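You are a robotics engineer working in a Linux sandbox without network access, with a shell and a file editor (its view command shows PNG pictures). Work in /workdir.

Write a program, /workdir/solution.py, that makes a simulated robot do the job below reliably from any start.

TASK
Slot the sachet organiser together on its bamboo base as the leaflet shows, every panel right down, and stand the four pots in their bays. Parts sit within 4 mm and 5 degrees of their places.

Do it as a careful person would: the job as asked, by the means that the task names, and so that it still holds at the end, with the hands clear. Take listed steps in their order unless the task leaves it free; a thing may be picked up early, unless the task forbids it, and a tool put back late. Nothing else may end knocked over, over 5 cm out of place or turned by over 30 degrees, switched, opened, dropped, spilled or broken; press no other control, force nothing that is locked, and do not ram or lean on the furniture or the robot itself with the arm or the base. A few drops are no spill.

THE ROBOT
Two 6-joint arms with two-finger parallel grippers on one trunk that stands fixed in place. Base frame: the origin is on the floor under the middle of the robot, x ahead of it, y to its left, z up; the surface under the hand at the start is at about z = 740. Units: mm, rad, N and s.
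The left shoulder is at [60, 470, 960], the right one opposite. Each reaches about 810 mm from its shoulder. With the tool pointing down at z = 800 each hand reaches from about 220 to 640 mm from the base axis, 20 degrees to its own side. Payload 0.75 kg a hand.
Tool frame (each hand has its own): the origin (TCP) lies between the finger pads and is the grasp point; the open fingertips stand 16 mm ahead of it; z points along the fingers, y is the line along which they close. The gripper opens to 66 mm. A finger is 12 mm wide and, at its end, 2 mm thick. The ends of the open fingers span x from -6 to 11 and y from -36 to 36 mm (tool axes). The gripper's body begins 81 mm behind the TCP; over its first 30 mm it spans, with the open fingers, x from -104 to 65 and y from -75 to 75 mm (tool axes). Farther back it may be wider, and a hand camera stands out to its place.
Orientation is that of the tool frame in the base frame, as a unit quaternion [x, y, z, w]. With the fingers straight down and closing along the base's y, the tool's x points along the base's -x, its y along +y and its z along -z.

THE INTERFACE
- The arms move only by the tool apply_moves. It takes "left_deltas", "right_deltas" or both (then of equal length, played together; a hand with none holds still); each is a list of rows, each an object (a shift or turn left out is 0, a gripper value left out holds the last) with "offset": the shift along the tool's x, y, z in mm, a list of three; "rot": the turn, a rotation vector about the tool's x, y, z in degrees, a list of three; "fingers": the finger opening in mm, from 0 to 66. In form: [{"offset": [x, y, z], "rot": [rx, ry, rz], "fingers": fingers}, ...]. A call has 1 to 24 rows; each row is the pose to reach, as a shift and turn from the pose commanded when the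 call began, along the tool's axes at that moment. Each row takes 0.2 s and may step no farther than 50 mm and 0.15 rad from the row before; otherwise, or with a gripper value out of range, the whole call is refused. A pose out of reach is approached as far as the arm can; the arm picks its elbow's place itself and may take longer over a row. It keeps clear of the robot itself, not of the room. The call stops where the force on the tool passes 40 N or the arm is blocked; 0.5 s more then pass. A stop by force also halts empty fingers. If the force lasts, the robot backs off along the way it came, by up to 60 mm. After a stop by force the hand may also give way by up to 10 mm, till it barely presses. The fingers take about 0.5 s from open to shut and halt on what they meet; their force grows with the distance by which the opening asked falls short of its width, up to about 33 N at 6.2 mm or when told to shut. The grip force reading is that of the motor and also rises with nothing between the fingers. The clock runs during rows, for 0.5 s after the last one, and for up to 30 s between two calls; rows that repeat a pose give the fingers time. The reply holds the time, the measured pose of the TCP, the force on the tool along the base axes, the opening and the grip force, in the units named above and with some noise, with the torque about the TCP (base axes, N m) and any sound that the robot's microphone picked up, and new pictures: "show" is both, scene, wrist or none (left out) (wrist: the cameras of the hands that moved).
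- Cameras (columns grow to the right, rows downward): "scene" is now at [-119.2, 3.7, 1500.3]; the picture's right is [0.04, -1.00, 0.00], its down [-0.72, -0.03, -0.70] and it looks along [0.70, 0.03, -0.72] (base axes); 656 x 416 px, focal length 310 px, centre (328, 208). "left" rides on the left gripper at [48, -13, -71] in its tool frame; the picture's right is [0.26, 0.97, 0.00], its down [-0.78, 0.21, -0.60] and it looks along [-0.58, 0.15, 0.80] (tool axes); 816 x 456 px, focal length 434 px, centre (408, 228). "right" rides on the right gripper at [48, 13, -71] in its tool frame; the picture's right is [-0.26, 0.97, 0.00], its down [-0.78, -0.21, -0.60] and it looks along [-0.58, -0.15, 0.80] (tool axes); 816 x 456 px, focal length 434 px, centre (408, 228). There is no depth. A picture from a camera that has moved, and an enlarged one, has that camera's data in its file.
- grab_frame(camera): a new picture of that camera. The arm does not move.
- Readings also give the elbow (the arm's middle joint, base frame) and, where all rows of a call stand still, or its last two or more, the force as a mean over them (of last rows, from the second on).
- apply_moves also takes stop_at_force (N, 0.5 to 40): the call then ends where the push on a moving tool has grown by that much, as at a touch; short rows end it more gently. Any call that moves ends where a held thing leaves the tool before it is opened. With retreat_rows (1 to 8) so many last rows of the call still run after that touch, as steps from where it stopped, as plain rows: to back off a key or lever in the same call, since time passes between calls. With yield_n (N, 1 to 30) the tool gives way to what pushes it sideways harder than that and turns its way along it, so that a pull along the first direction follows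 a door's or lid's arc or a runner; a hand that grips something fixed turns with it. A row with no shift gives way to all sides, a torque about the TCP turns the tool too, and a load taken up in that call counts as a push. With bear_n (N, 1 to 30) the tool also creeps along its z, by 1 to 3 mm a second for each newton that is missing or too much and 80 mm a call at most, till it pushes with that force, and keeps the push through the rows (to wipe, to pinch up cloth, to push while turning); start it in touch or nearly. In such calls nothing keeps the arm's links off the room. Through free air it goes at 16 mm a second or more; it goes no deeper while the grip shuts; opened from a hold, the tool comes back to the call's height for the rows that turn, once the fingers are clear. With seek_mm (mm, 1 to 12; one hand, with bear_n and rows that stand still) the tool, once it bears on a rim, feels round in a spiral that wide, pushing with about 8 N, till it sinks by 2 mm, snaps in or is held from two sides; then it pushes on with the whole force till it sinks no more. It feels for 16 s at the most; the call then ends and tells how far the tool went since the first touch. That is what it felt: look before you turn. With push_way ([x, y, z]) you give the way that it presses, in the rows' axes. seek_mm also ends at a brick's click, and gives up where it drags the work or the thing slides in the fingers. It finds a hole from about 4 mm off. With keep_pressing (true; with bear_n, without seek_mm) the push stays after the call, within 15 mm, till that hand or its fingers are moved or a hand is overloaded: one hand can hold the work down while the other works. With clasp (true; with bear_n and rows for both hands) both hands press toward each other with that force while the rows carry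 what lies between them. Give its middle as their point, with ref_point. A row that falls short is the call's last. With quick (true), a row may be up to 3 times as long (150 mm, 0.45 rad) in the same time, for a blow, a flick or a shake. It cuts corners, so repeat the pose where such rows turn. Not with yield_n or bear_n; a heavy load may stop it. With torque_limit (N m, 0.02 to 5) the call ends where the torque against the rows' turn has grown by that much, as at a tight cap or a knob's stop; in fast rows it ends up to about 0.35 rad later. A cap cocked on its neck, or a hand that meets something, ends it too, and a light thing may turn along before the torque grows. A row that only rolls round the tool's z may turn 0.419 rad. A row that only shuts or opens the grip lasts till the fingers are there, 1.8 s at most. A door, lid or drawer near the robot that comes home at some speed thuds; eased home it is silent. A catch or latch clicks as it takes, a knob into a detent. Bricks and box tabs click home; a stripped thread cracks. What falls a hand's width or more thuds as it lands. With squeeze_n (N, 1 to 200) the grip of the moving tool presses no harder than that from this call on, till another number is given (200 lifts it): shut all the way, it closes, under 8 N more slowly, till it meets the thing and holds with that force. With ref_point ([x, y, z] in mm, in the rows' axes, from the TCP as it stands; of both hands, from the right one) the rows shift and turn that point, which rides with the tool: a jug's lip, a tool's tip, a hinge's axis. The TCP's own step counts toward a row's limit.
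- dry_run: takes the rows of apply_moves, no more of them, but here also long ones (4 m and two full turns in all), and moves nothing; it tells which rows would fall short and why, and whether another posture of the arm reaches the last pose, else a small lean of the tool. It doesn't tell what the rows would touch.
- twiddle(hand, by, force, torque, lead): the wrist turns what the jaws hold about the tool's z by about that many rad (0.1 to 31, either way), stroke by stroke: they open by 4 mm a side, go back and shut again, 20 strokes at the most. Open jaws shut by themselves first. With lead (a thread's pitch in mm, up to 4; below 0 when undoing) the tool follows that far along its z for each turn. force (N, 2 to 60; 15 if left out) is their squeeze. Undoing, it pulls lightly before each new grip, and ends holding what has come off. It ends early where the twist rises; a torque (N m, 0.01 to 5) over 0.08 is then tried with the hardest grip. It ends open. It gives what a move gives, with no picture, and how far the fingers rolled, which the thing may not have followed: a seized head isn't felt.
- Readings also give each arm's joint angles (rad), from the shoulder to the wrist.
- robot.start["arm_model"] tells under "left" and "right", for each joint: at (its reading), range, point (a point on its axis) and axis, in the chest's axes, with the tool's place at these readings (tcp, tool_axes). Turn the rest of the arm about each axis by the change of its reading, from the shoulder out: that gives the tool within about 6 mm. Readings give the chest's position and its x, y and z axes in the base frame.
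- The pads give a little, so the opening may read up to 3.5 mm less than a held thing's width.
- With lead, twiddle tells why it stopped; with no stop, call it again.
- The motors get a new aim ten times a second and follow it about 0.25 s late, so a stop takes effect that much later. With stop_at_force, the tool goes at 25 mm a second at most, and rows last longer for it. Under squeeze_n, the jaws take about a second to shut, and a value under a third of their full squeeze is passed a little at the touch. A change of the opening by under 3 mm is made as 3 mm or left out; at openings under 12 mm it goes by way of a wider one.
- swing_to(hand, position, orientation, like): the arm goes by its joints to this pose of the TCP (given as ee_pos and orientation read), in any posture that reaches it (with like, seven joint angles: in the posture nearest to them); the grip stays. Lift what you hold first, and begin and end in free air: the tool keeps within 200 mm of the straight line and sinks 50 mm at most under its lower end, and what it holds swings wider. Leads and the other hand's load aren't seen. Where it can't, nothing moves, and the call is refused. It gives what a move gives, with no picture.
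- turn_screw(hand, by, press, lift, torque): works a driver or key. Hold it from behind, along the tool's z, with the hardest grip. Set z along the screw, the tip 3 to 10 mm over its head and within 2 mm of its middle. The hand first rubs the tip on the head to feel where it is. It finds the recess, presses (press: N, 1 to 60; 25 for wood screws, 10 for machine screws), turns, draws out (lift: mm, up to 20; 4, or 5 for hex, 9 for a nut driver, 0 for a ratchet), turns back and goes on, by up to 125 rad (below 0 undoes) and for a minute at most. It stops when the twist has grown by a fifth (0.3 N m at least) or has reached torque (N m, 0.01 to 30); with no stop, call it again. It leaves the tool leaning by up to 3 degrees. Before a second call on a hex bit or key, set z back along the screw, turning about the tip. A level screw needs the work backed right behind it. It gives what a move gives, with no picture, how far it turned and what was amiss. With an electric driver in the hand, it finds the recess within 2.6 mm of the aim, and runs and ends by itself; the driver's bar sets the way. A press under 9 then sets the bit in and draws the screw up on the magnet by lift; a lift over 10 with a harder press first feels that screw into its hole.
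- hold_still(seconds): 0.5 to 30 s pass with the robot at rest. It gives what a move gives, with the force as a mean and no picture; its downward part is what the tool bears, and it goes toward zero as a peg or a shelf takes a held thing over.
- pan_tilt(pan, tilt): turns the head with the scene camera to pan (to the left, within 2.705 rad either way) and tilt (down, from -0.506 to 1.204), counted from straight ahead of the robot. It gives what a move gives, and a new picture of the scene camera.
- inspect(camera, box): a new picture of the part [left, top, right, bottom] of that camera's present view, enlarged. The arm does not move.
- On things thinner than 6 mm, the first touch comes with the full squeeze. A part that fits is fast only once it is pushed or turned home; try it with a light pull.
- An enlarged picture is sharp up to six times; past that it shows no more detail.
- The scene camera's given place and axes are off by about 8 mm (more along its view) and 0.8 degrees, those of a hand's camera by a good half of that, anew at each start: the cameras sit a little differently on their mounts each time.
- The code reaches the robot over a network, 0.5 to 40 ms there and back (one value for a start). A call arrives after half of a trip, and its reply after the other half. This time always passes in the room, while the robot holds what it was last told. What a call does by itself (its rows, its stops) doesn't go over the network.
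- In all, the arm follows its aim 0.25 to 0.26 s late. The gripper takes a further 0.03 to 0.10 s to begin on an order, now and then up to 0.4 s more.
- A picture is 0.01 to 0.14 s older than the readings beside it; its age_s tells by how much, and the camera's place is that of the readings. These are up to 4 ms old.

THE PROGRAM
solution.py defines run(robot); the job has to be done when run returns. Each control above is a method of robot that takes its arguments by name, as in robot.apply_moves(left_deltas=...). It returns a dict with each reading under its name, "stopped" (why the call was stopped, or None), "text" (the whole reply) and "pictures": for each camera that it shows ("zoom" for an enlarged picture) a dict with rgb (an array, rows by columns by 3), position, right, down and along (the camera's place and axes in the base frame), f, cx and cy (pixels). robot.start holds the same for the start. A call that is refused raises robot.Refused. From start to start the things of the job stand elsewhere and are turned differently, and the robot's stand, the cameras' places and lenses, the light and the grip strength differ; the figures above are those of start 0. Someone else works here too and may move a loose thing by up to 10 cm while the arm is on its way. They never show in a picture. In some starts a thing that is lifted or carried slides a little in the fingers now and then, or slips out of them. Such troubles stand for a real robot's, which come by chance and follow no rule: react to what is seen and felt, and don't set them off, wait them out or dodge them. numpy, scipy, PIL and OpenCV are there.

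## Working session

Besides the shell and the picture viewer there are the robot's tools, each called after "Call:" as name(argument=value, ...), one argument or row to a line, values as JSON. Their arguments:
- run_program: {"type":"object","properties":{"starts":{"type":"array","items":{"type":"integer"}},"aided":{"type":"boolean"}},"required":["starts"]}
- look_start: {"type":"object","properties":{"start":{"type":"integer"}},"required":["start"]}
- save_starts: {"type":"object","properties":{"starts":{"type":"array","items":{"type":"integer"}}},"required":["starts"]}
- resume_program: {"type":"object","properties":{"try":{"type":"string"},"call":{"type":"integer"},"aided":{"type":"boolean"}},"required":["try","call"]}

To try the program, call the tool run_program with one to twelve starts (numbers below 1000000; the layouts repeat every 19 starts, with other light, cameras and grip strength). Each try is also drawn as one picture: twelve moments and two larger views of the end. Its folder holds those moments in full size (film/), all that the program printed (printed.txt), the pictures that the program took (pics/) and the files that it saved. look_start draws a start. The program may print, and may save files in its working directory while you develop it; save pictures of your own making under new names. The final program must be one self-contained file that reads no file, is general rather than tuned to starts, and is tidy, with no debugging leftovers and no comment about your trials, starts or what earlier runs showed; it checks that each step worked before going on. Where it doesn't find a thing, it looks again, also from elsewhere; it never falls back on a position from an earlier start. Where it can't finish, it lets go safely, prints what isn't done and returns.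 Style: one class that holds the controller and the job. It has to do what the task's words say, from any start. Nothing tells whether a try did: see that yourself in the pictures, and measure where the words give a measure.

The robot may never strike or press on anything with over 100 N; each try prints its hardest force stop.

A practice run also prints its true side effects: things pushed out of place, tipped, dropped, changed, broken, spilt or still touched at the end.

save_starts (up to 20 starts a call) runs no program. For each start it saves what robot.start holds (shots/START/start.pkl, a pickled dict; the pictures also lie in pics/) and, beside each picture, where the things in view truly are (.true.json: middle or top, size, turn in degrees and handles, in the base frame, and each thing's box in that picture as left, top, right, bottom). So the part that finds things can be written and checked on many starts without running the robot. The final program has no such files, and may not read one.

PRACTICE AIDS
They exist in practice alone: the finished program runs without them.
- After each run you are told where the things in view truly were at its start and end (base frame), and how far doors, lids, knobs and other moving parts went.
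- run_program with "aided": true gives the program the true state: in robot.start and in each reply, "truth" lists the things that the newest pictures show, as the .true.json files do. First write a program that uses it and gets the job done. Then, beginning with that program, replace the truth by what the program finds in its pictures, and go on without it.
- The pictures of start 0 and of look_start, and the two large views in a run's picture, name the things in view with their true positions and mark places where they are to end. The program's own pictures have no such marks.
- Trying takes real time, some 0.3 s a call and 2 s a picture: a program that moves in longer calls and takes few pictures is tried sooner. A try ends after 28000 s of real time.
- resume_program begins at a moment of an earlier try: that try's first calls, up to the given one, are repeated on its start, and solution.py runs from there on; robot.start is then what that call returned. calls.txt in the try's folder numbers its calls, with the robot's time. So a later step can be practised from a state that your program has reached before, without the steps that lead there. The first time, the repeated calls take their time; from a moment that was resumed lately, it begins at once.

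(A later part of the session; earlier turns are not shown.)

```bash
cd /workdir && cat src/d_fit.py src/e_arm.py
```

```text
    # ------------------------------------------------------------------ fitting the model to pictures

    def as_view(self, picture, camera):
        rgb = cv2.GaussianBlur(np.asarray(picture["rgb"], np.float32), (0, 0), 0.7)
        view = Record(rgb=rgb, camera=camera, f=picture["f"], centre=np.array([picture["cx"], picture["cy"]]),
                      size=np.array(rgb.shape[1::-1]), extra=[])
        view.robot_depth = self.robot_depth(view)
        return view

    @staticmethod
    def camera_pose(picture):
        T = np.eye(4)
        T[:3, :3] = Rotation.from_matrix(np.array([picture[k] for k in ("right", "down", "along")]).T).as_matrix()
        T[:3, 3] = picture["position"]
        return T

    def project(self, view, points):
        """Pixels and depths of points in the world."""
        p = transform(inverse(self.place_of(view.camera)), points)
        depth = np.maximum(p[..., 2], 1.0)
        return view.centre + view.f * p[..., :2] / depth[..., None], depth

    def hidden_by(self, thing, eye, points):
        """Which of the points the thing hides from the eye."""
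        shape = thing.shape
        to_local = inverse(self.place_of(thing) @ shape.frame)
        start, ray = transform(to_local, points), (eye - points) @ to_local[:3, :3].T
        ray = ray / np.linalg.norm(ray, axis=1)[:, None] + 1e-9
        a, b = (shape.low + 0.1 - start) / ray, (shape.high - 0.1 - start) / ray
        enter, leave = np.maximum(np.minimum(a, b).max(axis=1), 1.2), np.maximum(a, b).min(axis=1)
        hidden = leave > enter
        if hidden.any():
            t = enter[hidden, None] + np.linspace(0.1, 0.9, 5) * (leave - enter)[hidden, None]
            cell = (start[hidden, None, :2] + t[..., None] * ray[hidden, None, :2] - shape.low[:2]) * 2 + 0.5
            hidden[hidden] = shape.raster[cell[..., 1].astype(int), cell[..., 0].astype(int)].sum(axis=1) > 1
        return hidden

    def visible_edges(self, view, thing):
        """The thing's edge samples that the view shows, with their outward normals in the picture."""
        shape, T = thing.shape, self.place_of(thing)
        eye = self.place_of(view.camera)[:3, 3]
        ray = shape.points - transform(inverse(T), eye)
        ray /= np.linalg.norm(ray, axis=1)[:, None]
        inner, outer = -(ray * shape.inner).sum(axis=1), -(ray * shape.outer).sum(axis=1)
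        outline = (inner > 0) != (outer > 0)
        crease = (np.minimum(inner, outer) > 0.03) & (shape.colour == "black")
        points = transform(T, shape.points)
        pixel, depth = self.project(view, points)
        keep = np.where(shape.marking, inner > 0, outline | crease) & (depth > 20)
        keep &= ((pixel > 4) & (pixel < view.size - 4)).all(axis=1)
        tangent = self.project(view, points + shape.tangent @ T[:3, :3].T)[0] - pixel
        scale = np.linalg.norm(tangent, axis=1) + 1e-9
        stride = np.maximum(1, np.round(5 / scale)).astype(int)
        index = np.flatnonzero(keep & (np.arange(len(keep)) % stride == 0) & (scale > 0.15 * view.f / depth))
        if thing.name != "finger":
            cell = pixel[index].astype(int)
            index = index[depth[index] < view.robot_depth[cell[:, 1], cell[:, 0]]]
            for other in self.things:
                if len(index) and (other is not thing or shape.colour == "black"):
                    index = index[~self.hidden_by(other, eye, points[index])]
        tangent = tangent[index] / scale[index, None]
        normal = np.c_[tangent[:, 1], -tangent[:, 0]]
        away = np.where((inner[index] > outer[index])[:, None] | shape.marking[index, None],
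                        shape.outer[index], shape.inner[index])
        facing = np.where((inner[index] > outer[index])[:, None] | shape.marking[index, None],
                          shape.inner[index], shape.outer[index])
        off_face = away - facing * (away * facing).sum(axis=1)[:, None]
        outward = self.project(view, points[index] + off_face @ T[:3, :3].T)[0] - pixel[index]
        normal *= np.sign((normal * outward).sum(axis=1))[:, None]
        return Record(thing=thing, view=view, points=points[index], pixel=pixel[index], depth=depth[index],
                      normal=normal, crease=~(outline | shape.marking)[index])

    @staticmethod
    def chroma(rgb):
        rgb = rgb + 8.0
        return np.log(np.stack([rgb[..., 0], rgb[..., 2]], axis=-1) / rgb[..., 1:2])

    def likeness(self, rgb, colour):
        """A measure that falls by about 1 or more across an outline from a thing of that colour."""
        if colour == "black":
            return -2.0 * np.log(rgb.mean(axis=-1) + 12)
        if colour == "bamboo":
            return (rgb[..., 0] - rgb[..., 2]) / 25
        chroma = self.chroma(rgb)
        if colour == "grey":
            return (chroma[..., 0] - chroma[..., 1]) / 0.15
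        if colour == "table":
            return (chroma[..., 1] - chroma[..., 0]) / 0.3 + 2.0 * np.log(rgb.mean(axis=-1) + 12)
        return -np.linalg.norm(chroma - 1.5 * np.array(CHROMA[colour]), axis=-1) / 0.25

    def find_edges(self, edges, reach, count=5):
        """For each sample, the likeliest edges in the picture along its normal: offsets and weights."""
        steps = np.arange(-reach - 4, reach + 5)
        line = edges.pixel[:, None] + steps[:, None] * edges.normal[:, None] - 0.5
        profile = 0
        for side in (-1.5, 0, 1.5):
            at = (line + side * edges.normal[:, None, ::-1] * [1, -1]).astype(np.float32)
            profile = profile + cv2.remap(edges.view.rgb, at, None, cv2.INTER_LINEAR,
                                          borderMode=cv2.BORDER_REPLICATE) / 3
        slope = np.linalg.norm(profile[:, 2:] - profile[:, :-2], axis=-1)[:, 2:-2]
        before, here, after = slope[:, :-2], slope[:, 1:-1], slope[:, 2:]
        like = self.likeness(profile, edges.thing.shape.colour)
        fall = like[:, 2:-6] - like[:, 6:-2]
        if edges.thing.shape.colour == "black":
            sense = np.clip(np.abs(fall), 0, 1) * np.where(edges.crease[:, None] | (fall < 0), 0.5, 1)
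        else:
            sense = np.clip(fall, 0, 1)
        weight = sense * here ** 2 / (here ** 2 + 12 ** 2) * ((here > before) & (here >= after))
        offset = steps[4:-4] + 0.5 * (before - after) / np.minimum(before - 2 * here + after, -1e-6)
        best = np.argsort(-weight * (1 - 0.3 * np.abs(steps[4:-4]) / reach), axis=1)[:, :count]
        return np.take_along_axis(offset, best, 1), np.take_along_axis(weight, best, 1)

    def edge_jacobian(self, edges, free):
        """How far each sample moves along its normal, in pixels, for each free twist."""
        view = edges.view
        R = self.place_of(view.camera)[:3, :3]
        inward = -((edges.pixel - view.centre) * edges.normal).sum(axis=1)
        gradient = np.c_[view.f * edges.normal, inward] / edges.depth[:, None] @ R.T
        blocks = []
        for node, basis in free:
            sign = self.rides_on(edges.thing, node) - self.rides_on(view.camera, node)
            T = self.place_of(node)
            moment = np.cross(edges.points - T[:3, 3], gradient)
            blocks.append(sign * np.c_[gradient @ T[:3, :3], moment @ T[:3, :3]] @ basis)
        return np.hstack(blocks)

    @staticmethod
    def settle_edges(jacobian, offset, weight, noise, share, guesses, total, widths):
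        """Moves each guess to the nearest edges through narrowing windows; returns the best one."""
        unit = np.eye(len(total))
        for width in widths:
            variance = noise ** 2 + width ** 2
            gap = offset - (guesses @ jacobian.T)[..., None]
            pull = weight * np.exp(-0.5 * gap ** 2 / variance[:, None])
            found = pull.sum(axis=2)
            target = (pull * gap).sum(axis=2) / (found + 1e-9)
            w = share * found / (found + 0.12) / variance
            information = (jacobian.T * w[:, None, :]) @ jacobian + unit
            score = (share * np.log1p(found / 0.12)).sum(axis=1) - 0.5 * ((guesses + total) ** 2).sum(axis=1)
            force = (w * target) @ jacobian - guesses - total
            guesses = guesses + np.linalg.solve(information, force[..., None])[..., 0]
        best = np.argmax(score)
        return guesses[best], information[best], score[best]

    def fit(self, views, things, free, guesses=24):
        """Moves the free nodes, each within its spread, until the things' edges lie on the pictures' edges.

        Returns for each thing the share and number of its samples that found an edge, and for
        each free node the covariance of its twist.
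        """
        ends = np.cumsum([0] + [basis.shape[1] for _, basis in free])
        total, information, result = np.zeros(ends[-1]), np.eye(ends[-1]), Record(seen={}, cov={}, score=0.0)
        for turn in range(3):
            groups = [self.visible_edges(view, thing) for view in views for thing in things + view.extra]
            groups = [g for g in groups if len(g.depth) > 3]
            if not groups:
                break
            for g in groups:
                g.jacobian = self.edge_jacobian(g, free)
                g.doubt = np.linalg.norm(g.jacobian, axis=1) * (1, 0.15, 0.04)[turn]
                g.offset, g.weight = self.find_edges(g, int(np.clip(3 * g.doubt.max(), 6, 110)))
                g.noise = np.hypot(0.55, 0.12 * g.view.f / g.depth)
                g.share = np.full(len(g.depth), min(1, 50 / len(g.depth)))
            jacobian, doubt, *data = (np.concatenate([getattr(g, key) for g in groups])
                                      for key in ("jacobian", "doubt", "offset", "weight", "noise", "share"))
            starts = self.random.normal(size=((guesses, guesses // 3 + 1, 1)[turn], ends[-1])) * (1, 0.15, 0)[turn]
            starts[0] = 0
            widths = [doubt * k for k in (0.5, 0.35, 0.25, 0.15, 0.1, 0.05, 0.02, 0, 0, 0)]
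            step, information, result.score = self.settle_edges(jacobian, *data, starts, total, widths)
            total += step
            for (node, basis), a, b in zip(free, ends, ends[1:]):
                node.T = node.T @ from_twist(basis @ step[a:b])
            for g in groups:
                gap = np.abs(g.offset - (g.jacobian @ step)[:, None])
                g.found = ((gap < 2 * g.noise[:, None]) & (g.weight > 0.15)).any(axis=1)
        result.groups = groups
        for thing in things + [thing for view in views for thing in view.extra]:
            found = np.concatenate([[]] + [g.found[~g.crease] for g in groups if g.thing is thing])
            result.seen[thing] = Record(share=found.mean() if len(found) else 0.0, count=len(found))
        covariance = np.linalg.inv(information)
        for (node, basis), a, b in zip(free, ends, ends[1:]):
            result.cov[node] = basis @ covariance[a:b, a:b] @ basis.T
        return result

    def best_fit(self, views, things, basis, guesses):
        """Fits the things from each guess of the first one's pose, and keeps the best."""
        fits = []
        for guess in guesses:
            things[0].T = guess
            fits.append((self.fit(views, things, [(things[0], basis)], 50), things[0].T))
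        result, things[0].T = max(fits, key=lambda fit: fit[0].score)
        return result

    def robot_depth(self, view):
        """For each pixel, the depth beyond which the robot's own hands and arms hide things."""
        depth = np.full(view.size[::-1], 1e9, np.float32)
        hulls = []
        for hand in self.hands.values():
            tool = self.place_of(hand.tool)
            for side, part in product((1, -1), FINGER_HULLS):
                hulls.append(transform(tool, (np.array(part) + [0, hand.gap / 2, 0]) * [1, side, 1]))
            if view.camera is not hand.camera:
                hulls += [transform(tool, list(product(*box))) for box in HAND_BOXES]
                cube = ARM_RADIUS * np.array(list(product((-1, 1), repeat=3)))
                hulls += [np.vstack([a + cube, b + cube]) for a, b in zip(hand.links, hand.links[1:])]
        for hull in hulls:
            pixel, distance = self.project(view, hull)
            if distance.max() > 1:
                mask = np.zeros(depth.shape, np.uint8)
                outline = cv2.convexHull(np.clip(pixel, -3e4, 3e4).astype(np.int32))
                cv2.fillConvexPoly(mask, outline, 1)
                cv2.polylines(mask, [outline], True, 1, 9)
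                depth[mask > 0] = np.minimum(depth[mask > 0], distance.mean())
        return depth

    # ------------------------------------------------------------------ kinematics

    def new_hand(self, name):
        start = self.robot.start
        model = start["arm_model"][name]
        moving = [k for k, (low, high) in enumerate(model["range"]) if high > low]
        chest, home = pose(*start["chest position"]), pose(*model["tcp"])
        home[:3, :3] = Rotation.from_matrix(np.array(model["tool_axes"]).T).as_matrix()
        axes = np.array(model["axis"])[moving]
        tool = self.node("tool")
        hand = Record(name=name, moving=moving, at=np.array(model["at"])[moving], home=chest @ home,
                      limits=np.array(model["range"])[moving], points=transform(chest, model["point"])[moving],
                      axes=axes / np.linalg.norm(axes, axis=1)[:, None], tool=tool,
                      camera=self.new_camera(name, tool), held=None, hold=None, setbacks=0,
                      correction=np.eye(4), command=None, push=np.zeros(6), lag=np.zeros(6))
        read = pose(*start[name + "_ee_pos"])
        read[:3, :3] = Rotation.from_quat(start[name + "_orientation"]).as_matrix()
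        hand.camera.T = inverse(read) @ hand.camera.T
        hand.wrist = transform(inverse(hand.home), hand.points[4])
        self.set_errors(hand, ARM_ERROR_MEAN)
        return hand

    @staticmethod
    def set_errors(hand, errors):
        """Takes an arm's calibration: its joints' zeros, its tool's offset and its mount's offset."""
        shoulder = pose(*hand.points[1])
        hand.zero, hand.tip = errors[:6], from_twist(errors[6:12])
        hand.mount = shoulder @ from_twist(errors[12:]) @ inverse(shoulder)
        hand.shoulder = hand.points[1] + errors[12:15]

    @staticmethod
    def forward(hand, q):
        """The nominal tool pose at joint angles q, with the joints' places and axes."""
        T, points, axes = np.eye(4), [], []
        for axis, point, angle in zip(hand.axes, hand.points, q - hand.at):
            points.append(transform(T, point))
            axes.append(T[:3, :3] @ axis)
            T = T @ hinge(axis, angle, point)
        return T @ hand.home, np.array(points), np.array(axes)

    def jacobian(self, hand, q):
        T, points, axes = self.forward(hand, q)
        return np.vstack([np.cross(axes, T[:3, 3] - points).T, axes.T])

    def tool_at(self, hand, q):
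        """Where the tool truly is when the joints read q."""
        return hand.correction @ hand.mount @ self.forward(hand, q + hand.zero)[0] @ hand.tip

    def joints_for(self, hand, T, reach=FULL_REACH):
        """The joint readings that truly put the tool at T, or None if it is out of reach."""
        T = inverse(hand.correction @ hand.mount) @ T @ inverse(hand.tip)
        a, (_, shoulder, elbow, _, home_wrist, _) = hand.axes, hand.points
        wrist = transform(T, hand.wrist) - shoulder
        upper, lower = elbow - shoulder, home_wrist - elbow
        if not MIN_REACH < np.linalg.norm(wrist) < reach:
            return None
        bend = (wrist @ wrist - upper @ upper - lower @ lower) / (2 * np.linalg.norm(upper) * np.linalg.norm(lower))
        turn = np.zeros(6)
        turn[0] = angle_about(a[0], home_wrist - shoulder, wrist)
        home_bend = angle_about(a[2], upper, lower)
        turn[2] = np.sign(home_bend) * np.arccos(bend) - home_bend
        waist, forearm = hinge(a[0], turn[0])[:3, :3], hinge(a[2], turn[2])[:3, :3]
        turn[1] = angle_about(a[1], upper + forearm @ lower, waist.T @ wrist)
        rest = (waist @ hinge(a[1], turn[1])[:3, :3] @ forearm).T @ T[:3, :3] @ hand.home[:3, :3].T
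        home_bend = angle_about(a[4], a[3], a[5])
        turn[4] = np.sign(home_bend) * np.arccos(np.clip(a[3] @ rest @ a[5], -1, 1)) - home_bend
        pitch = hinge(a[4], turn[4])[:3, :3]
        turn[3] = angle_about(a[3], pitch @ a[5], rest @ a[5])
        turn[5] = angle_about(a[5], a[4], (hinge(a[3], turn[3])[:3, :3] @ pitch).T @ rest @ a[4])
        q = (hand.at + turn - hand.zero + np.pi) % (2 * np.pi) - np.pi
        inside = ((q > hand.limits[:, 0] + 0.06) & (q < hand.limits[:, 1] - 0.06)).all()
        return q if inside and q[4] > 0.2 else None

    def take_reading(self, reply):
        reply = self.reading = {**self.reading, "stopped": None, **reply}
        for name, hand in self.hands.items():
            q = np.array(reply[name + "_joint angles"])[hand.moving]
            miss = np.array(reply[name + "_ee_pos"]) - self.forward(hand, q)[0][:3, 3]
            slope = self.jacobian(hand, q)[:3]
            hand.q = q + slope.T @ np.linalg.solve(slope @ slope.T + 100 ** 2 * np.eye(3), miss)
            hand.gap = reply[name + "_finger_gap"]
            hand.tool.T = self.tool_at(hand, hand.q)
            hand.links = self.forward(hand, hand.q)[1][[1, 2, 4]]

    # ------------------------------------------------------------------ moving an arm

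    def command_for(self, hand, q):
        """The pose to command so that the joints, which sag and lag, come to read q."""
        lever = self.jacobian(hand, q)[2]
        friction = FRICTION + FRICTION_PER_LEVER * np.abs(lever)
        return self.forward(hand, q + SAG_PER_LEVER * lever + friction * hand.lag + hand.push)[0]

    @staticmethod
    def relax(hand):
        """Lets the next move begin where the arm is, without the push that it may have had."""
        hand.aim, hand.lag, hand.push = hand.q, np.zeros(6), np.zeros(6)

    def take_command(self, hand):
        """Makes the arm's commanded pose known again, by commanding the pose that it holds."""
        self.relax(hand)
        T = self.command_for(hand, hand.q)
        self.take_reading(self.robot.swing_to(hand=hand.name, position=T[:3, 3].tolist(),
                                              orientation=Rotation.from_matrix(T[:3, :3]).as_quat().tolist()))
        hand.command, hand.aim = T, hand.q

    def drive(self, hand, path, fingers=None):
        """Leads the joints through a path, one entry a row."""
        commands = []
        for q in path:
            hand.lag = np.clip(hand.lag + (q - hand.aim) / REVERSAL, -1, 1)
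            hand.aim = q
            commands.append(self.command_for(hand, q))
        for first in range(0, len(commands), 24):
            rows = []
            for T in commands[first:first + 24]:
                twist = to_twist(inverse(hand.command) @ T)
                rows.append({"offset": twist[:3].tolist(), "rot": np.degrees(twist[3:]).tolist()})
                if fingers is not None:
                    rows[-1]["fingers"] = float(fingers)
            try:
                self.take_reading(self.robot.apply_moves(**{hand.name + "_deltas": rows}))
                stopped = self.reading["stopped"] or ("out of reach" in self.reading["text"] and "out of reach")
            except self.robot.Refused as refusal:
                stopped = refusal
            hand.command = T
            if stopped:
                self.take_command(hand)
                raise Trouble(f"the {hand.name} arm was stopped: {stopped}")

    def follow(self, hand, corners, pace, fingers=None):
        """Drives along straight joint moves between the corners, at most pace mm a row, easing in and out."""
        path = np.vstack([np.linspace(a, b, 8, endpoint=False) for a, b in zip(corners, corners[1:])] + corners[-1:])
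        poses = [self.forward(hand, q)[0] for q in path]
        steps = np.array([to_twist(inverse(A) @ B) for A, B in zip(poses, poses[1:])])
        length = np.maximum(np.linalg.norm(steps[:, :3], axis=1), 330 * np.linalg.norm(steps[:, 3:], axis=1))
        length = np.r_[0, np.cumsum(length + 1e-6)]
        count = int(length[-1] / pace) + 3
        speed = np.minimum(3, np.minimum(np.arange(count) + 1, count - np.arange(count)))
        at = np.cumsum(speed) / speed.sum() * length[-1]
        self.drive(hand, np.array([np.interp(at, length, joint) for joint in path.T]).T, fingers)

    def reachable(self, hand, T):
        q = self.joints_for(hand, T)
        if q is None:
            raise Trouble(f"the {hand.name} hand cannot reach {T[:3, 3].round()}")
        return q

    def glide(self, hand, *poses, pace=8.0, fingers=None):
        """Moves the tool along straight lines through the poses."""
        poses = [self.tool_at(hand, hand.aim), *poses]
        corners = [self.reachable(hand, between(A, B, share))
                   for A, B in zip(poses, poses[1:]) for share in (0.25, 0.5, 0.75, 1)]
        self.follow(hand, [hand.aim] + corners, pace, fingers)

    def settle(self, hand, T, tolerance=(3, 2, 3), points=((0, 0, 0),), tries=4):
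        """Brings the tool to T in free air, until points that ride on it are within the tolerance.

        The tolerance holds along the fingers' pads, across them and upward. A joint that is asked for a
        tiny step sticks and then jumps too far. So the wrist is left as it is when nearly right, and
        the arm's joints make up for it by creeping.
        """
        goal, across = self.reachable(hand, T), T[:3, 1]
        scale = np.array([np.cross(across, UP), across, UP]).T / tolerance
        if np.abs(goal - hand.q).max() > 0.06:
            self.glide(hand, T, pace=6)
        for _ in range(tries):
            levers = np.array(points) @ hand.tool.T[:3, :3].T
            misses = transform(T, points) - hand.tool.T[:3, 3] - levers
            step = goal - hand.q
            if np.linalg.norm(misses @ scale, axis=1).max() < 1 and np.abs(step[3:]).max() < 0.014:
                break
            step[3:] *= np.abs(step[3:]) > 0.0055
            slope = self.jacobian(hand, hand.q)
            slope = slope[:3] + np.cross(slope[3:].T, levers.mean(axis=0)).T
            step[:3] = np.linalg.solve(slope[:, :3], misses.mean(axis=0) - slope[:, 3:] @ step[3:])
            hand.aim, hand.lag = hand.q, np.zeros(6)
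            self.drive(hand, [hand.q + step] * (3 if np.abs(step).max() > 2 * REVERSAL else 6))
            hand.push = np.clip(hand.push + 0.5 * (hand.aim - hand.q), -0.012, 0.012)
        self.relax(hand)

    def set_fingers(self, hand, opening):
        self.drive(hand, [hand.aim] * 4, opening)
```

```bash
cd /workdir && cat src/f_look.py src/g_path.py
```

```text
    # ------------------------------------------------------------------ looking

    def new_camera(self, name, parent):
        picture = self.robot.start["pictures"][name]
        camera = self.node(name, self.camera_pose(picture), parent)
        camera.lens = Record(camera=camera, f=picture["f"], centre=np.array([picture["cx"], picture["cy"]]),
                             size=np.array(np.shape(picture["rgb"])[1::-1]))
        return camera

    def snap(self, camera, points=None, margin=25.0):
        """A new view from a camera, enlarged round the points if some are given."""
        if points is None:
            self.take_reading(self.robot.grab_frame(camera=camera.name))
            return self.as_view(self.reading["pictures"][camera.name], camera)
        lens = camera.lens
        pixel, depth = self.project(lens, points)
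        extent = np.ptp(pixel, axis=0) + 2 * margin * lens.f / depth.min()
        size = lens.size * np.clip((extent / lens.size).max(), 1 / 6, 1)
        corner = np.clip((pixel.min(axis=0) + pixel.max(axis=0) - size) / 2, 0, lens.size - size)
        self.take_reading(self.robot.inspect(camera=camera.name, box=[int(v) for v in (*corner, *corner + size)]))
        return self.as_view(self.reading["pictures"]["zoom"], camera)

    def colour_maps(self, view):
        """For each colour, how much of each pixel's neighbourhood has it; the light is judged by the table."""
        chroma, light = self.chroma(view.rgb), view.rgb.mean(axis=2)
        spots = np.array(list(product(range(-250, 100, 15), range(-450, 450, 15), [0])))
        column, row = np.clip(self.project(view, transform(self.table.T, spots))[0], 0, view.size - 1).astype(int).T
        bright = light[row, column] > 0.7 * np.percentile(light[row, column], 75)
        row, column = row[bright], column[bright]
        bare = np.argsort(chroma[row, column] @ [1, -1])[len(row) // 20:len(row) // 2]
        chroma += CHROMA["table"] - np.median(chroma[row[bare], column[bare]], axis=0)
        light /= np.median(light[row[bare], column[bare]])
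        distances = [np.linalg.norm(chroma - np.clip(chroma @ hue / np.dot(hue, hue), 0.75, 1.8)[..., None] * hue,
                                    axis=2) for hue in CHROMA.values()]
        masks = {name: np.argmin(distances, axis=0) == k for k, name in enumerate(CHROMA)}
        masks["black"] = (masks["grey"] | masks["table"]) * np.clip((0.85 - light) / 0.2, 0, 1)
        masks["table"] &= light > 0.5
        return {name: cv2.GaussianBlur(mask.astype(np.float32), (0, 0), 1.2) for name, mask in masks.items()}

    def template(self, thing):
        """Points in a thing's frame, with the colour that the picture should show there, and their weight."""
        def ring(size):
            outline = np.c_[rectangle(*size), np.full(4, TABLE_Z - thing.T[2, 3])]
            return np.linspace(outline, np.roll(outline, 1, axis=0), 12, endpoint=False).reshape(-1, 3)

        if thing is self.table:
            rings = [ring(np.array(TABLE_SIZE[:2]) + margin) for margin in (-30, 30)]
            return [(points[points[:, 0] < 0], "table", weight) for points, weight in zip(rings, (1, -1))]
        family, back = self.family(thing), inverse(thing.T)
        whole = transform(back, self.outline_of(family))
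        middle, extent = np.r_[0, 0, whole[:, 2].mean()], np.abs(whole[:, :2]).max(axis=0)
        groups = [(ring(2.08 * extent + 20), "table", 0.7)]
        for colour in sorted({member.shape.colour for member in family}):
            points = transform(back, self.outline_of([m for m in family if m.shape.colour == colour]))
            points = points[np.linspace(0, len(points) - 1, 60).astype(int)]
            if colour != "black":
                points = middle + (points - middle) * np.r_[0.97 - 4 / extent, 0.9]
            groups.append((points, colour, 1.0))
        return groups

    def candidates(self, view, thing, count=3):
        """The places where the picture looks most like the thing, the likeliest first."""
        maps, template = self.colour_maps(view), self.template(thing)

        def rate(places, yaws):
            rows = []
            for yaw in yaws:
                score = 0
                for points, colour, weight in template:
                    world = transform(pose(z=thing.T[2, 3], yaw=yaw), points) + (places @ np.eye(2, 3))[:, None]
                    pixel = self.project(view, world)[0].astype(np.float32) - 0.5
                    score = score + weight * cv2.remap(maps[colour], pixel, None, cv2.INTER_LINEAR).mean(axis=1)
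                rows.append(np.c_[places, np.full(len(places), yaw), score])
            return np.vstack(rows)

        turn = 15 if thing is self.table else 45 if thing in self.pots else 60
        span = np.array([250, 250]) if thing is self.table else np.array(TABLE_SIZE[:2]) / 2 - 20
        places = transform(self.table.T, list(product(*(np.arange(-s, s, 14) for s in span), [0])))[:, :2]
        for other in self.things:
            if self.stands_on_table(other) and other is not thing:
                places = places[self.distance_to(other.T, other.shape, places) > 20]
        rated, found = rate(places, heading(thing.T) + np.arange(-turn, turn, 10)), []
        for _ in range(count):
            best = rated[np.argmax(rated[:, 3])]
            rated = rated[np.linalg.norm(rated[:, :2] - best[:2], axis=1) > 40]
            fine = rate(best[:2] + np.mgrid[-15:16:3, -15:16:3].reshape(2, -1).T, best[2] + np.arange(-24, 25, 3))
            found.append(fine[np.argmax(fine[:, 3])])
        return [pose(x, y, thing.T[2, 3], yaw) for x, y, yaw, _ in sorted(found, key=lambda f: -f[3])]

    @staticmethod
    def distance_to(T, shape, points):
        """How far points lie, seen from above, from the footprint of a board or pot placed at T."""
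        local = (points[:, :2] - T[:2, 3]) @ T[:2, :2]
        return np.linalg.norm(np.maximum(np.abs(local) - shape.high[:2], 0), axis=1)

    @staticmethod
    def confirmed(result, things, share=0.6):
        """Whether enough of the things' edges were found where the model has them."""
        seen = [result.seen[thing] for thing in things]
        count = sum(s.count for s in seen)
        return count >= 30 and sum(s.share * s.count for s in seen) > share * count

    def find(self, thing):
        """Searches the table for a thing that stands on it; returns the close view that confirms it, or None."""
        before, family = thing.T, self.family(thing)
        for T in self.candidates(self.snap(self.head), thing):
            thing.T = T
            view = self.snap(self.head, self.outline_of(family))
            yaws, doubt = ((0, 22, -22, 45), 6) if thing in self.pots else ((0,), 3)
            result = self.best_fit([view], family, spread(6, 6, yaw=doubt), [T @ pose(yaw=yaw) for yaw in yaws])
            if self.confirmed(result, family, 0.5):
                self.things += [member for member in family if member not in self.things]
                return view
        thing.T = before
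        return None

    def survey(self):
        """Finds the table and all on it, and calibrates the head's camera by them."""
        roots = [self.base, self.divider_holder, self.wall_holder, *self.pots]
        for pan, tilt in ((0.08, 0.82), (0.25, 0.75), (-0.1, 0.9)):
            self.take_reading(self.robot.pan_tilt(pan=pan, tilt=tilt))
            picture = self.reading["pictures"]["scene"]
            self.head.T, self.things = self.camera_pose(picture), []
            wide = self.as_view(picture, self.head)
            self.table.T = self.candidates(wide, self.table, 1)[0]
            self.fit([wide], [self.table], [(self.table, spread(20, 20, yaw=2)),
                                            (self.head, spread(5, 5, 12, 0.6, 0.6, 0.6))])
            views = {}
            for root in roots + roots:
                view = None if root in views else self.find(root)
                if view:
                    views[root] = view
                    free = [(thing, spread(2, 2, yaw=1)) for thing in [self.table, *views]]
                    self.fit([wide, *views.values()], [self.table, *self.things],
                             free + [(self.head, spread(2, 2, 4, 0.2, 0.2, 0.2))], 3)
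            if len(views) == len(roots):
                return
        raise Trouble("cannot find the " + ", ".join(root.name for root in roots if root not in views))

    # ------------------------------------------------------------------ calibrating an arm

    def viewpoint(self, hand, target, yaw, tilt, height):
        """A tool pose at this height from which the hand's camera sees the target just beyond the fingertips."""
        T = downward(z=height, yaw=yaw, tilt=tilt)
        camera = T @ hand.camera.T
        ray = camera[:3, :3] @ [0, -0.2, 1]
        offset = target - camera[:3, 3]
        return self.within_reach(hand, shifted(T, offset - ray * offset[2] / ray[2]))

    def within_reach(self, hand, T):
        """The pose, drawn toward the shoulder if the arm would have to stretch for it."""
        wrist = transform(T, hand.wrist) - hand.shoulder
        room = np.sqrt(max(EASY_REACH ** 2 - wrist[2] ** 2, 0)) / np.linalg.norm(wrist[:2])
        return shifted(T, np.r_[wrist[:2] * min(room - 1, 0), 0])

    def calibrate_camera(self, hand):
        """Finds where the camera sits on the hand from the outline of the fingers."""
        views = []
        for opening in (24, OPEN):
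            self.set_fingers(hand, opening)
            views.append(self.snap(hand.camera))
            views[-1].extra = [self.node("finger", pose(y=side * hand.gap / 2), hand.tool, self.finger_shape(side))
                               for side in (1, -1)]
        before = hand.camera.T
        result = self.fit(views, [], [(hand.camera, spread(3.5, 3.5, 5, 0.3, 0.3, 0.3))], 100)
        if not self.confirmed(result, list(result.seen), 0.7):
            hand.camera.T = before
        return hand.camera.T is not before

    def calibrate(self, hand, holder):
        """Finds the errors of an arm's readings from pictures of the things in several postures."""
        sightings, camera_known = [], False
        for thing, swing, tilt in ((self.base, 0, 20), (self.base, 35, 10), (self.base, -35, 25), (self.base, 10, 0),
                                   (holder, 25, 0), (holder, -25, 25), (holder, -60, 10)):
            target = thing.T[:3, 3]
            yaw = bearing(target - hand.shoulder) + swing * SIDE[hand.name]
            self.travel(hand, self.viewpoint(hand, target, yaw, tilt, TABLE_Z + 235))
            camera_known = camera_known or self.calibrate_camera(hand)
            doubt = spread(5, 5, 3, 1.2, 1.2, 1.2) if len(sightings) > 1 else spread(12, 12, 4, 2, 2, 2.5)
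            result = self.fit([self.snap(hand.camera)], [self.table, *self.things], [(hand.tool, doubt)], 150)
            if camera_known and self.confirmed(result, [self.table, *self.things], 0.65):
                noise = result.cov[hand.tool] + spread(0.5, 0.5, 0.5, 0.08, 0.08, 0.08) ** 2
                sightings.append((hand.q, inverse(hand.tool.T), np.linalg.inv(np.linalg.cholesky(noise))))
                self.explain(hand, sightings)
        if len(sightings) < 3:
            raise Trouble(f"the {hand.name} hand's camera does not show the parts")

    def explain(self, hand, sightings):
        """Sets the arm's errors to those that best explain where its tool was seen."""
        def residuals(scaled):
            self.set_errors(hand, ARM_ERROR_MEAN + ARM_ERROR_SPREAD * scaled)
            return np.concatenate([scaled] + [weight @ to_twist(back @ self.tool_at(hand, q))
                                              for q, back, weight in sightings])

        residuals(least_squares(residuals, np.zeros(18), loss="soft_l1", f_scale=2.0, max_nfev=15).x)
        hand.tool.T = self.tool_at(hand, hand.q)

    # ------------------------------------------------------------------ keeping clear

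    @staticmethod
    def hand_hulls(opening, held=None):
        """The fingers and the body of a hand, and what it holds, as convex sets of points in the tool's frame."""
        hulls = [(np.array(part) + [0, opening / 2, 0]) * [1, side, 1] for part in FINGER_HULLS for side in (1, -1)]
        hulls += [np.array(list(product(*box)), float) for box in HAND_BOXES]
        return hulls + [transform(held.T, held.shape.corners)] if held else hulls

    def hand_points(self, opening):
        """Points all over a hand, in the tool's frame."""
        pairs = np.array([pair for hull in self.hand_hulls(opening) for pair in combinations(hull, 2)])
        return np.linspace(pairs[:, 0], pairs[:, 1], 5).reshape(-1, 3)

    @staticmethod
    def clearance(hulls, poses, obstacles):
        """For each pose, the least distance from the hulls to the table and the obstacles' points, up to 40."""
        faces = [ConvexHull(hull).equations for hull in hulls]
        rooms = []
        for T in poses:
            corners = transform(T, np.vstack(hulls))
            rooms.append(min(40, corners[:, 2].min() - TABLE_Z))
            nearby = ((obstacles > corners.min(axis=0) - 40) & (obstacles < corners.max(axis=0) + 40)).all(axis=1)
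            points = transform(inverse(T), obstacles[nearby])
            for hull, face in zip(hulls, faces):
                near = points[((points > hull.min(axis=0) - 40) & (points < hull.max(axis=0) + 40)).all(axis=1)]
                if len(near):
                    rooms[-1] = min(rooms[-1], (near @ face[:, :3].T + face[:, 3]).max(axis=1).min())
        return np.array(rooms)

    def obstacles(self, hand):
        """Points on all that the hand must not touch: the things, and the other hand."""
        other = self.hands[OTHER[hand.name]]
        return np.vstack([self.outline_of([thing for thing in self.things if thing is not hand.held]),
                          transform(other.tool.T, self.hand_points(other.gap)), np.linspace(*other.links[1:], 12)])

    def lift(self, hand, least, out=UP):
        """Draws a hand straight out by at least so much, and on till it is clear of the things or at its reach."""
        self.relax(hand)
        poses = [shifted(hand.tool.T, distance * out) for distance in range(0, 150, 5)]
        poses = list(takewhile(lambda T: self.joints_for(hand, T) is not None, poses))
        rooms = self.clearance(self.hand_hulls(hand.gap, hand.held), poses, self.obstacles(hand))
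        clear = [T for T, room in zip(poses, rooms) if room > 12 and (T - hand.tool.T)[:3, 3] @ out > least - 1]
        if poses:
            self.glide(hand, clear[0] if clear else poses[-1], pace=6)

    def get_clear(self, hand):
        """Draws a hand up or, if it is empty and that way is freer, back along its fingers."""
        def room(out):
            poses = [shifted(hand.tool.T, distance * out) for distance in (15, 30, 45, 60)]
            return self.clearance(self.hand_hulls(hand.gap), poses, self.obstacles(hand)).sum()

        self.lift(hand, 40, UP if hand.held else max(UP, -hand.tool.T[:3, 2], key=room))

    def hazard(self, part, poses):
        """How much of a part's way through these tool poses lies high up and near the table's edge."""
        corners = np.array([transform(T @ part.T, part.shape.corners) for T in poses])
        track = np.c_[corners.mean(axis=1)[:, :2], corners[..., 2].min(axis=1)]
        points = np.linspace(track[:-1], track[1:], 8)
        risk = np.clip((points[..., 2] - TABLE_Z - 40) / 80, 0, 1) * np.clip(0.5 - self.inset(points) / 400, 0, 1)
        return (risk.mean(axis=0) + 0.03) @ np.linalg.norm(np.diff(track, axis=0), axis=1)

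    def routes(self, hand, start, end):
        """Ways between two tool poses, as the poses that they pass: the lowest first, or with a load the safest."""
        routes = [[]]
        bends = list(product((0, 0.15, 0.35), (1, 0.85, 0.65), (0, 60, 120))) if hand.held else [(0, 1, 0)]
        for rise, (first, second, inward) in product((30, 60, 90, 120, 160, 200), bends):
            level = min(start[2, 3], end[2, 3]) + rise
            vias = [between(start, end, share) for share in (first, second)]
            routes.append([self.within_reach(hand, shifted(T, [inward, 0, max(level - T[2, 3], 0)])) for T in vias])
        return sorted(routes, key=lambda vias: self.hazard(hand.held, [start, *vias, end])) if hand.held else routes

    def travel(self, hand, T, fingers=None):
        """Takes the tool and what it holds to T, as high over the things on the way as is needed."""
        hand.correction = np.eye(4)
        start, goal = self.tool_at(hand, hand.aim), self.reachable(hand, T)
        if np.abs(goal - hand.aim).max() < 0.03 and not hand.held:
            return
        hulls, obstacles = self.hand_hulls(max(hand.gap, fingers or 0), hand.held), self.obstacles(hand)
        at_ends, best = self.clearance(hulls, [start, T], obstacles), Record(spare=-np.inf)
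        for vias in self.routes(hand, start, T):
            corners = [hand.aim] + [q for q in (self.joints_for(hand, via) for via in vias) if q is not None] + [goal]
            poses = [self.tool_at(hand, q) for a, b in zip(corners, corners[1:])
                     for q in np.linspace(a, b, 3 + int(np.abs(b - a).max() / 0.04))]
            way = np.linalg.norm(np.array(poses)[:, None, :2, 3] - [start[:2, 3], T[:2, 3]], axis=2)
            wanted = np.minimum((at_ends + 0.3 * way).min(axis=1), 28) - 3
            rooms = self.clearance(hulls, poses, obstacles)
            if (rooms - wanted).min() > best.spare:
                best = Record(spare=(rooms - wanted).min(), room=rooms.min(), corners=corners)
            if best.spare >= 0:
                break
        if best.room < min(*at_ends - 3, 6):
            raise Trouble(f"the {hand.name} hand finds no free way")
        self.follow(hand, best.corners, 24 if hand.held else 36, fingers)

    def park(self, hand):
        """Takes a hand out of the other's way and out of the head's view."""
        self.travel(hand, downward(290, SIDE[hand.name] * 560, TABLE_Z + 380))
```

```bash
cd /workdir && cat src/h_plan.py src/z_job.py
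```

```text
    # ------------------------------------------------------------------ planning

    def seats(self, part):
        """The poses, in the base's frame, at which a part is in its place."""
        if part in self.dividers:
            return [pose((self.dividers.index(part) - 2) * PITCH, yaw=90)]
        if part in self.pots:
            x = (self.pots.index(part) - 1.5) * PITCH
            return [pose(x, PITCH / 2, yaw=yaw) for yaw in range(0, 360, 90)]
        return [pose(0, WALLS[part.name.split()[0]][1], yaw=yaw) for yaw in (0, 180)]

    def holds(self, part):
        """The usual ways to hold a part: a tool pose in its frame, the way out of it, a grip and a cost."""
        def tips_at(x, z, tilt):
            return downward(x, 0, z, 0, tilt) @ pose(z=-FINGERTIP)

        if part is self.base:
            holds = [(pose(k * PITCH, yaw=90) @ tips_at(x, 5, tilt), (tilt / 14) ** 2 + np.hypot(x, k * PITCH) / 60)
                     for k, x, tilt in product((-1.5, -0.5, 0.5, 1.5), (0, -20, -40), range(0, 45, 10))]
        elif part in self.dividers:
            holds = [(downward(x, 0, self.divider_top(x) - 8, 0, tilt), abs(tilt - 15) / 20 + 1.5 * (x < 0))
                     for x, tilt in product((28, -28), range(5, 55, 5))]
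        elif part in self.pots:
            holds = [(pose(yaw=yaw) @ tips_at(0, POT.height - 19, tilt), tilt / 30)
                     for yaw, tilt in product(range(0, 360, 90), range(0, 55, 10))]
        else:
            places = (-14, -76) if part.name == "notched wall" else (-14, -22, -31, -76)
            holds = [(pose(yaw=yaw) @ tips_at(x, part.shape.high[1] - 25, tilt), tilt / 30 + abs(x) / 20)
                     for yaw, x, tilt in product((0, 180), places, range(0, 50, 5))]
        grip = LAND_GRIP if part is self.base else POT_GRIP if part in self.pots else FACE_GRIP
        return [Record(T=T, out=UP, grip=grip, cost=cost) for T, cost in holds]

    @staticmethod
    def backed_off(hold, distance):
        """A hold's tool pose, drawn back on its way out."""
        return shifted(hold.T, distance * hold.out)

    @staticmethod
    def present_hold(hand):
        return Record(T=inverse(hand.held.T), out=hand.hold.out, grip=hand.hold.grip, cost=0.0)

    def holder_of(self, part):
        return next((hand for hand in self.hands.values() if hand.held is part), None)

    @staticmethod
    def dipped(depth, lean=5.0):
        """A divider's pose, from its seat, when it leans back with its tab's rear corner this deep in the groove."""
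        return pose(*TAB_CORNER + [-0.5 * lean, 0, TAB[1] - depth], pitch=lean) @ pose(*-TAB_CORNER)

    def entry(self, part):
        """A part's pose, from its seat, when it hovers ready to go in."""
        if part in self.dividers:
            return self.dipped(-HOVER)
        if part in self.walls:
            return pose(z=part.shape.high[1] + HOVER)
        crowded = any(pot.parent is self.base for pot in self.pots)
        return pose(z=POT.height + 10 if crowded else WALLS["tall"][0] + HOVER)

    def strain(self, hand, poses):
        """How awkward the poses are for an arm; infinite if one is out of reach."""
        worst = 0.0
        for T in poses:
            q = self.joints_for(hand, T, PLANNED_REACH)
            if q is None or (transform(T, HAND_CORNERS)[:, ::2] < (TRUNK.front, TRUNK.top)).all(axis=1).any():
                return np.inf
            stretch = np.linalg.norm(transform(T, hand.wrist) - hand.shoulder)
            worst = max(worst, (max(stretch - 520, 250 - stretch, 0) / 35) ** 2
                        + (q[3] / 1.2) ** 2 + (max(0.45 - q[4], 0) / 0.15) ** 2 + (q[5] / 2) ** 2)
        return worst

    def crowding(self, hold, poses, obstacles, comfort=7.0, least=1.0):
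        """What it costs that the open hand comes near the obstacles; infinite if it comes too near."""
        room = self.clearance(self.hand_hulls(hold.grip.opening), poses, obstacles).min()
        return (3.5 * max(1 - room / comfort, 0)) ** 2 if room > least else np.inf

    @staticmethod
    def cheapest(ways, *extras):
        """The way that costs least with its extra costs, which are slow to work out; None if none will do."""
        best, least = None, np.inf
        for way in sorted(ways, key=lambda way: way.cost):
            for extra in extras:
                way.cost += extra(way) if way.cost < least else 0
            if way.cost < least:
                best, least = way, way.cost
        return best

    def ways_to(self, part, goals, entry, choices):
        """Those of the pairs of a hand and a hold that can bring a part to one of the goals."""
        ways, others = [], self.surface_round(part)
        for (hand, hold), goal in product(choices, goals):
            cost = hold.cost + self.strain(hand, [goal @ hold.T, goal @ entry @ hold.T])
            if cost < np.inf and hold.T[2, 2] < -0.45:
                ways.append(Record(hand=hand, hold=hold, goal=goal,
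                                   cost=cost + self.crowding(hold, [goal @ hold.T], others)))
        return [way for way in ways if way.cost < np.inf]

    def easiest_pick(self, part, ways, *extras):
        """The best of the ways to take hold of a part as it lies, or None."""
        def bycatch(way):
            jaws = np.vstack(self.hand_hulls(way.hold.grip.opening)[:2])
            return 0 if self.clearance([jaws], way.poses[:1], others)[0] > 0.5 else 30

        start, others, everything = self.place_of(part), self.surface_round(part), self.surface_of(self.things)
        ways = [way for way in ways if not way.hand.held]
        for way in ways:
            way.poses = [start @ self.backed_off(way.hold, distance) for distance in (0, 25, 50)]
            way.cost += 0.5 * self.strain(way.hand, way.poses[::2] + [shifted(way.poses[0], 50 * UP)])
            way.cost += 3 * sum(np.linalg.norm(way.poses[0][:3, 3] - point) < 12 for point in self.tried)
        return self.cheapest(ways, bycatch, lambda way: self.crowding(way.hold, way.poses, everything), *extras)

    def plan(self, part, goals, hands, entry=pose(z=40)):
        """The easiest way for one hand to take a part from where it is to one of the goals, or None."""
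        hand = self.holder_of(part)
        if hand:
            return self.cheapest(self.ways_to(part, goals, entry, [(hand, self.present_hold(hand))]))
        return self.easiest_pick(part, self.ways_to(part, goals, entry, product(hands, self.holds(part))))

    def goals_of(self, part):
        return [self.base.T @ seat for seat in self.seats(part)]

    def inset(self, points):
        """How far points lie, seen from above, inside the table's edge."""
        return (self.table.shape.high - np.abs(transform(inverse(self.table.T), points)))[..., :2].min(axis=-1)

    def base_track(self, goal):
        """Poses of the base on its straight way to a goal."""
        return [between(self.base.T, goal, share) for share in np.linspace(0, 1, 5)]

    def room_for_base(self, poses, things):
        points = self.outline_of(things)
        return min(self.distance_to(T, self.base.shape, points).min() for T in poses)

    def base_goal(self):
        """Where the base should stand so that the arms reach all its slots without stretching."""
        tasks = ((self.left, pose(2 * PITCH, 28, 95, 90) @ downward(tilt=22)),
                 (self.right, pose(25, PITCH, 170, 180) @ downward(tilt=25)),
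                 (self.right, pose(20, -PITCH, 80, 180) @ downward(tilt=12)),
                 (self.left, pose(-PITCH / 2, PITCH / 2, 200) @ downward(tilt=50)))
        wrists = [(transform(T, hand.wrist), hand.shoulder) for hand, T in tasks]
        holders, options = [self.divider_holder, self.wall_holder], []
        for dx, dy, turn in product(range(-220, 30, 10), range(-120, 130, 10), range(-48, 24, 4)):
            T = shifted(self.base.T @ pose(yaw=turn), [dx, dy, 0])
            if abs(heading(T) + 90) < 25:
                stretch = np.array([np.linalg.norm(transform(T, wrist) - shoulder) for wrist, shoulder in wrists])
                cost = (np.maximum(stretch - 540, 0) ** 2).sum() / 400 + np.hypot(dx, dy) / 150 + abs(turn) / 30
                options.append((cost, T))
        passing, least, best = min(12, self.room_for_base([self.base.T], holders) - 2), np.inf, self.base.T
        for cost, T in sorted(options, key=lambda option: option[0]):
            if cost < least and self.inset(transform(T, self.base.shape.corners)).min() > 8:
                room = self.room_for_base([T], holders)
                cost += (max(50 - room, 0) / 14) ** 2
                if cost < least and room > 18 and self.room_for_base(self.base_track(T), holders) > passing:
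                    least, best = cost, T
        return best

    def spare_places(self, part, track, hands):
        """Free spots on the table for a part, off the base's track; first those near it and the hands."""
        places = np.array(list(product(range(200, 700, 10), range(-650, 650, 10), [TABLE_Z])))
        places = places[self.inset(places) > 42]
        taken = [self.surface_round(part)] + [transform(T, self.base.shape.skin) for T in track]
        room = KDTree(np.vstack(taken)[:, :2]).query(places[:, :2])[0]
        way = np.linspace(self.place_of(part)[:2, 3], places[:, :2], 25)
        distance = np.linalg.norm(way[-1] - way[0], axis=1)
        blocked = KDTree(taken[0][taken[0][:, 2] > TABLE_Z + 25, :2]).query(way[3:])[0].min(axis=0) < 50
        cost = np.where(blocked, distance / 300, -distance / 300)
        cost += (np.maximum(105 - room, 0) / 30) ** 2
        cost += (np.maximum(120 - self.inset(places), 0) / 80) ** 2 + np.maximum(places[:, 0] - 480, 0) / 40
        for hand in hands:
            cost += (np.maximum(np.linalg.norm((places - hand.shoulder)[:, :2], axis=1) - 520, 0) / 60) ** 2
        return [pose(*places[k]) for k in np.argsort(cost) if room[k] > 55][:120:3]

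    def effort(self, hand, pot, T, rise=40.0):
        """The least cost at which a hand can hold a pot at T and above it."""
        return min(hold.cost + self.strain(hand, [T @ hold.T, T @ self.backed_off(hold, rise)])
                   for hold in self.holds(pot))

    def bay_effort(self, hand, pot, base):
        return self.effort(hand, pot, base @ self.seats(pot)[0], POT.height)

    # ------------------------------------------------------------------ the job

    def prepare(self):
        for hand in self.hands.values():
            self.take_command(hand)
        for hand in self.hands.values():
            self.park(hand)
        self.survey()
        for hand, holder in ((self.left, self.divider_holder), (self.right, self.wall_holder)):
            self.calibrate(hand, holder)
            self.park(hand)

    def arrange(self):
        """Stands the pots where they are wanted and draws the base within reach of both hands."""
        goal, hands = self.base_goal(), self.hands.values()
        track = self.base_track(goal)
        pots = [pot for pot in self.pots if pot in self.things and not pot.done]
        for pot in sorted(pots, key=lambda pot: (not self.holder_of(pot), self.room_for_base(track, [pot]))):
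            standing = self.stands_on_table(pot)
            near = [hand for hand in hands if standing and self.plan(pot, [pot.T], [hand])]
            hand = min(hands, key=lambda hand: self.bay_effort(hand, pot, goal) + 5 * (hand not in near))
            if near and hand not in near:
                self.shift_pot(pot, near[0], hand, ())
            if not standing or self.room_for_base(track, [pot]) < 25:
                self.shift_pot(pot, hand, hand, track)
        self.draw_base(goal)

    def difficulty(self, pot):
        """What it would cost to put a pot in last, between the others."""
        things = self.things
        if pot not in things:
            return 0.0
        self.things = things + [self.node(other.name, self.seats(other)[0], self.base, other.shape)
                                for other in self.pots if other is not pot]
        way, self.things = self.plan(pot, self.goals_of(pot), self.hands.values(), self.entry(pot)), things
        return way.cost if way else np.inf

    def next_part(self):
        """The part that is in hand, else the next panel, else the pot that the others would hinder most."""
        waiting = [part for part in self.parts if not part.done]
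        urgent = [part for part in waiting if self.holder_of(part)] + [part for part in waiting if part not in self.pots]
        return urgent[0] if urgent else max(waiting, key=self.difficulty, default=None)

    def take_stock(self):
        """Takes the hands clear and finds again what has moved or fallen."""
        for hand in sorted(self.hands.values(), key=lambda hand: hand.held is not None):
            if hand.held is self.base:
                self.let_go(hand, None)
                self.stand_upright(self.base, TABLE_Z + BASE_SIZE[2])
            elif hand.held and not self.has_hold(hand):
                self.lose(hand.held)
                hand.held = None
            self.get_clear(hand)
        for hand in self.hands.values():
            hand.setbacks += 1
            if hand.held and hand.setbacks > 2:
                self.set_down(hand)
            self.park(hand)
        for root in [thing for thing in self.things if thing.parent is None]:
            family = self.family(root)
            try:
                self.look([self.head], self.outline_of(family), family, [(root, self.freedom(root, 2))], [family])
            except Trouble:
                if self.stands_on_table(root) and self.find(root):
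                    self.arranged &= root is not self.base
                elif root in self.parts:
                    self.lose(root)
        sought = []
        while part := next((part for part in self.parts if part not in self.things + sought), None):
            sought.append(part)
            self.search(part)

    def set_down(self, hand):
        """Lowers what a hand holds onto a free part of the table and lets go."""
        part, others = hand.held, self.surface_round(hand.held)
        corners = transform(self.place_of(part), part.shape.corners)
        foot = np.r_[corners[:, :2].mean(axis=0), corners[:, 2].min() + 2]
        poses = [shifted(hand.tool.T, place[:3, 3] - foot) for place in self.spare_places(part, (), [hand])]
        poses = [T for T in poses if self.strain(hand, [T, shifted(T, 40 * UP)]) < np.inf] or [hand.tool.T]
        rooms = self.clearance(self.hand_hulls(OPEN, part), [shifted(T, 20 * UP) for T in poses], others)
        self.travel(hand, shifted(poses[np.argmax(rooms)], 40 * UP))
        self.glide(hand, poses[np.argmax(rooms)], pace=4)
        self.let_go(hand, None)

    def give_up(self):
        for hand in self.hands.values():
            with suppress(Trouble, self.robot.Refused):
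                if hand.held in self.parts and self.has_hold(hand):
                    self.set_down(hand)
                elif hand.held:
                    self.let_go(hand, None)
                self.get_clear(hand)
                self.park(hand)
        print("Not in place: " + ", ".join(part.name for part in self.parts if not part.done) + ".")

    def work(self):
        """Does what is left of the job, and looks it over with the hands clear."""
        if not self.prepared:
            self.prepare()
            self.prepared = True
        if not self.arranged:
            self.arrange()
            self.arranged = True
        while self.next_part():
            self.put_in(self.next_part())
            if all(part.done for part in self.parts):
                self.take_stock()

    def run(self):
        """Works until the job is done; after a mishap it takes stock and goes on."""
        for mishaps in range(MISHAPS):
            try:
                if mishaps and self.prepared:
                    self.take_stock()
                self.work()
                print("The organiser is together and the pots stand in their bays.")
                return
            except (Trouble, self.robot.Refused) as trouble:
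                print(f"Mishap: {trouble}.")
        self.give_up()


def run(robot):
    Organiser(robot).run()
```

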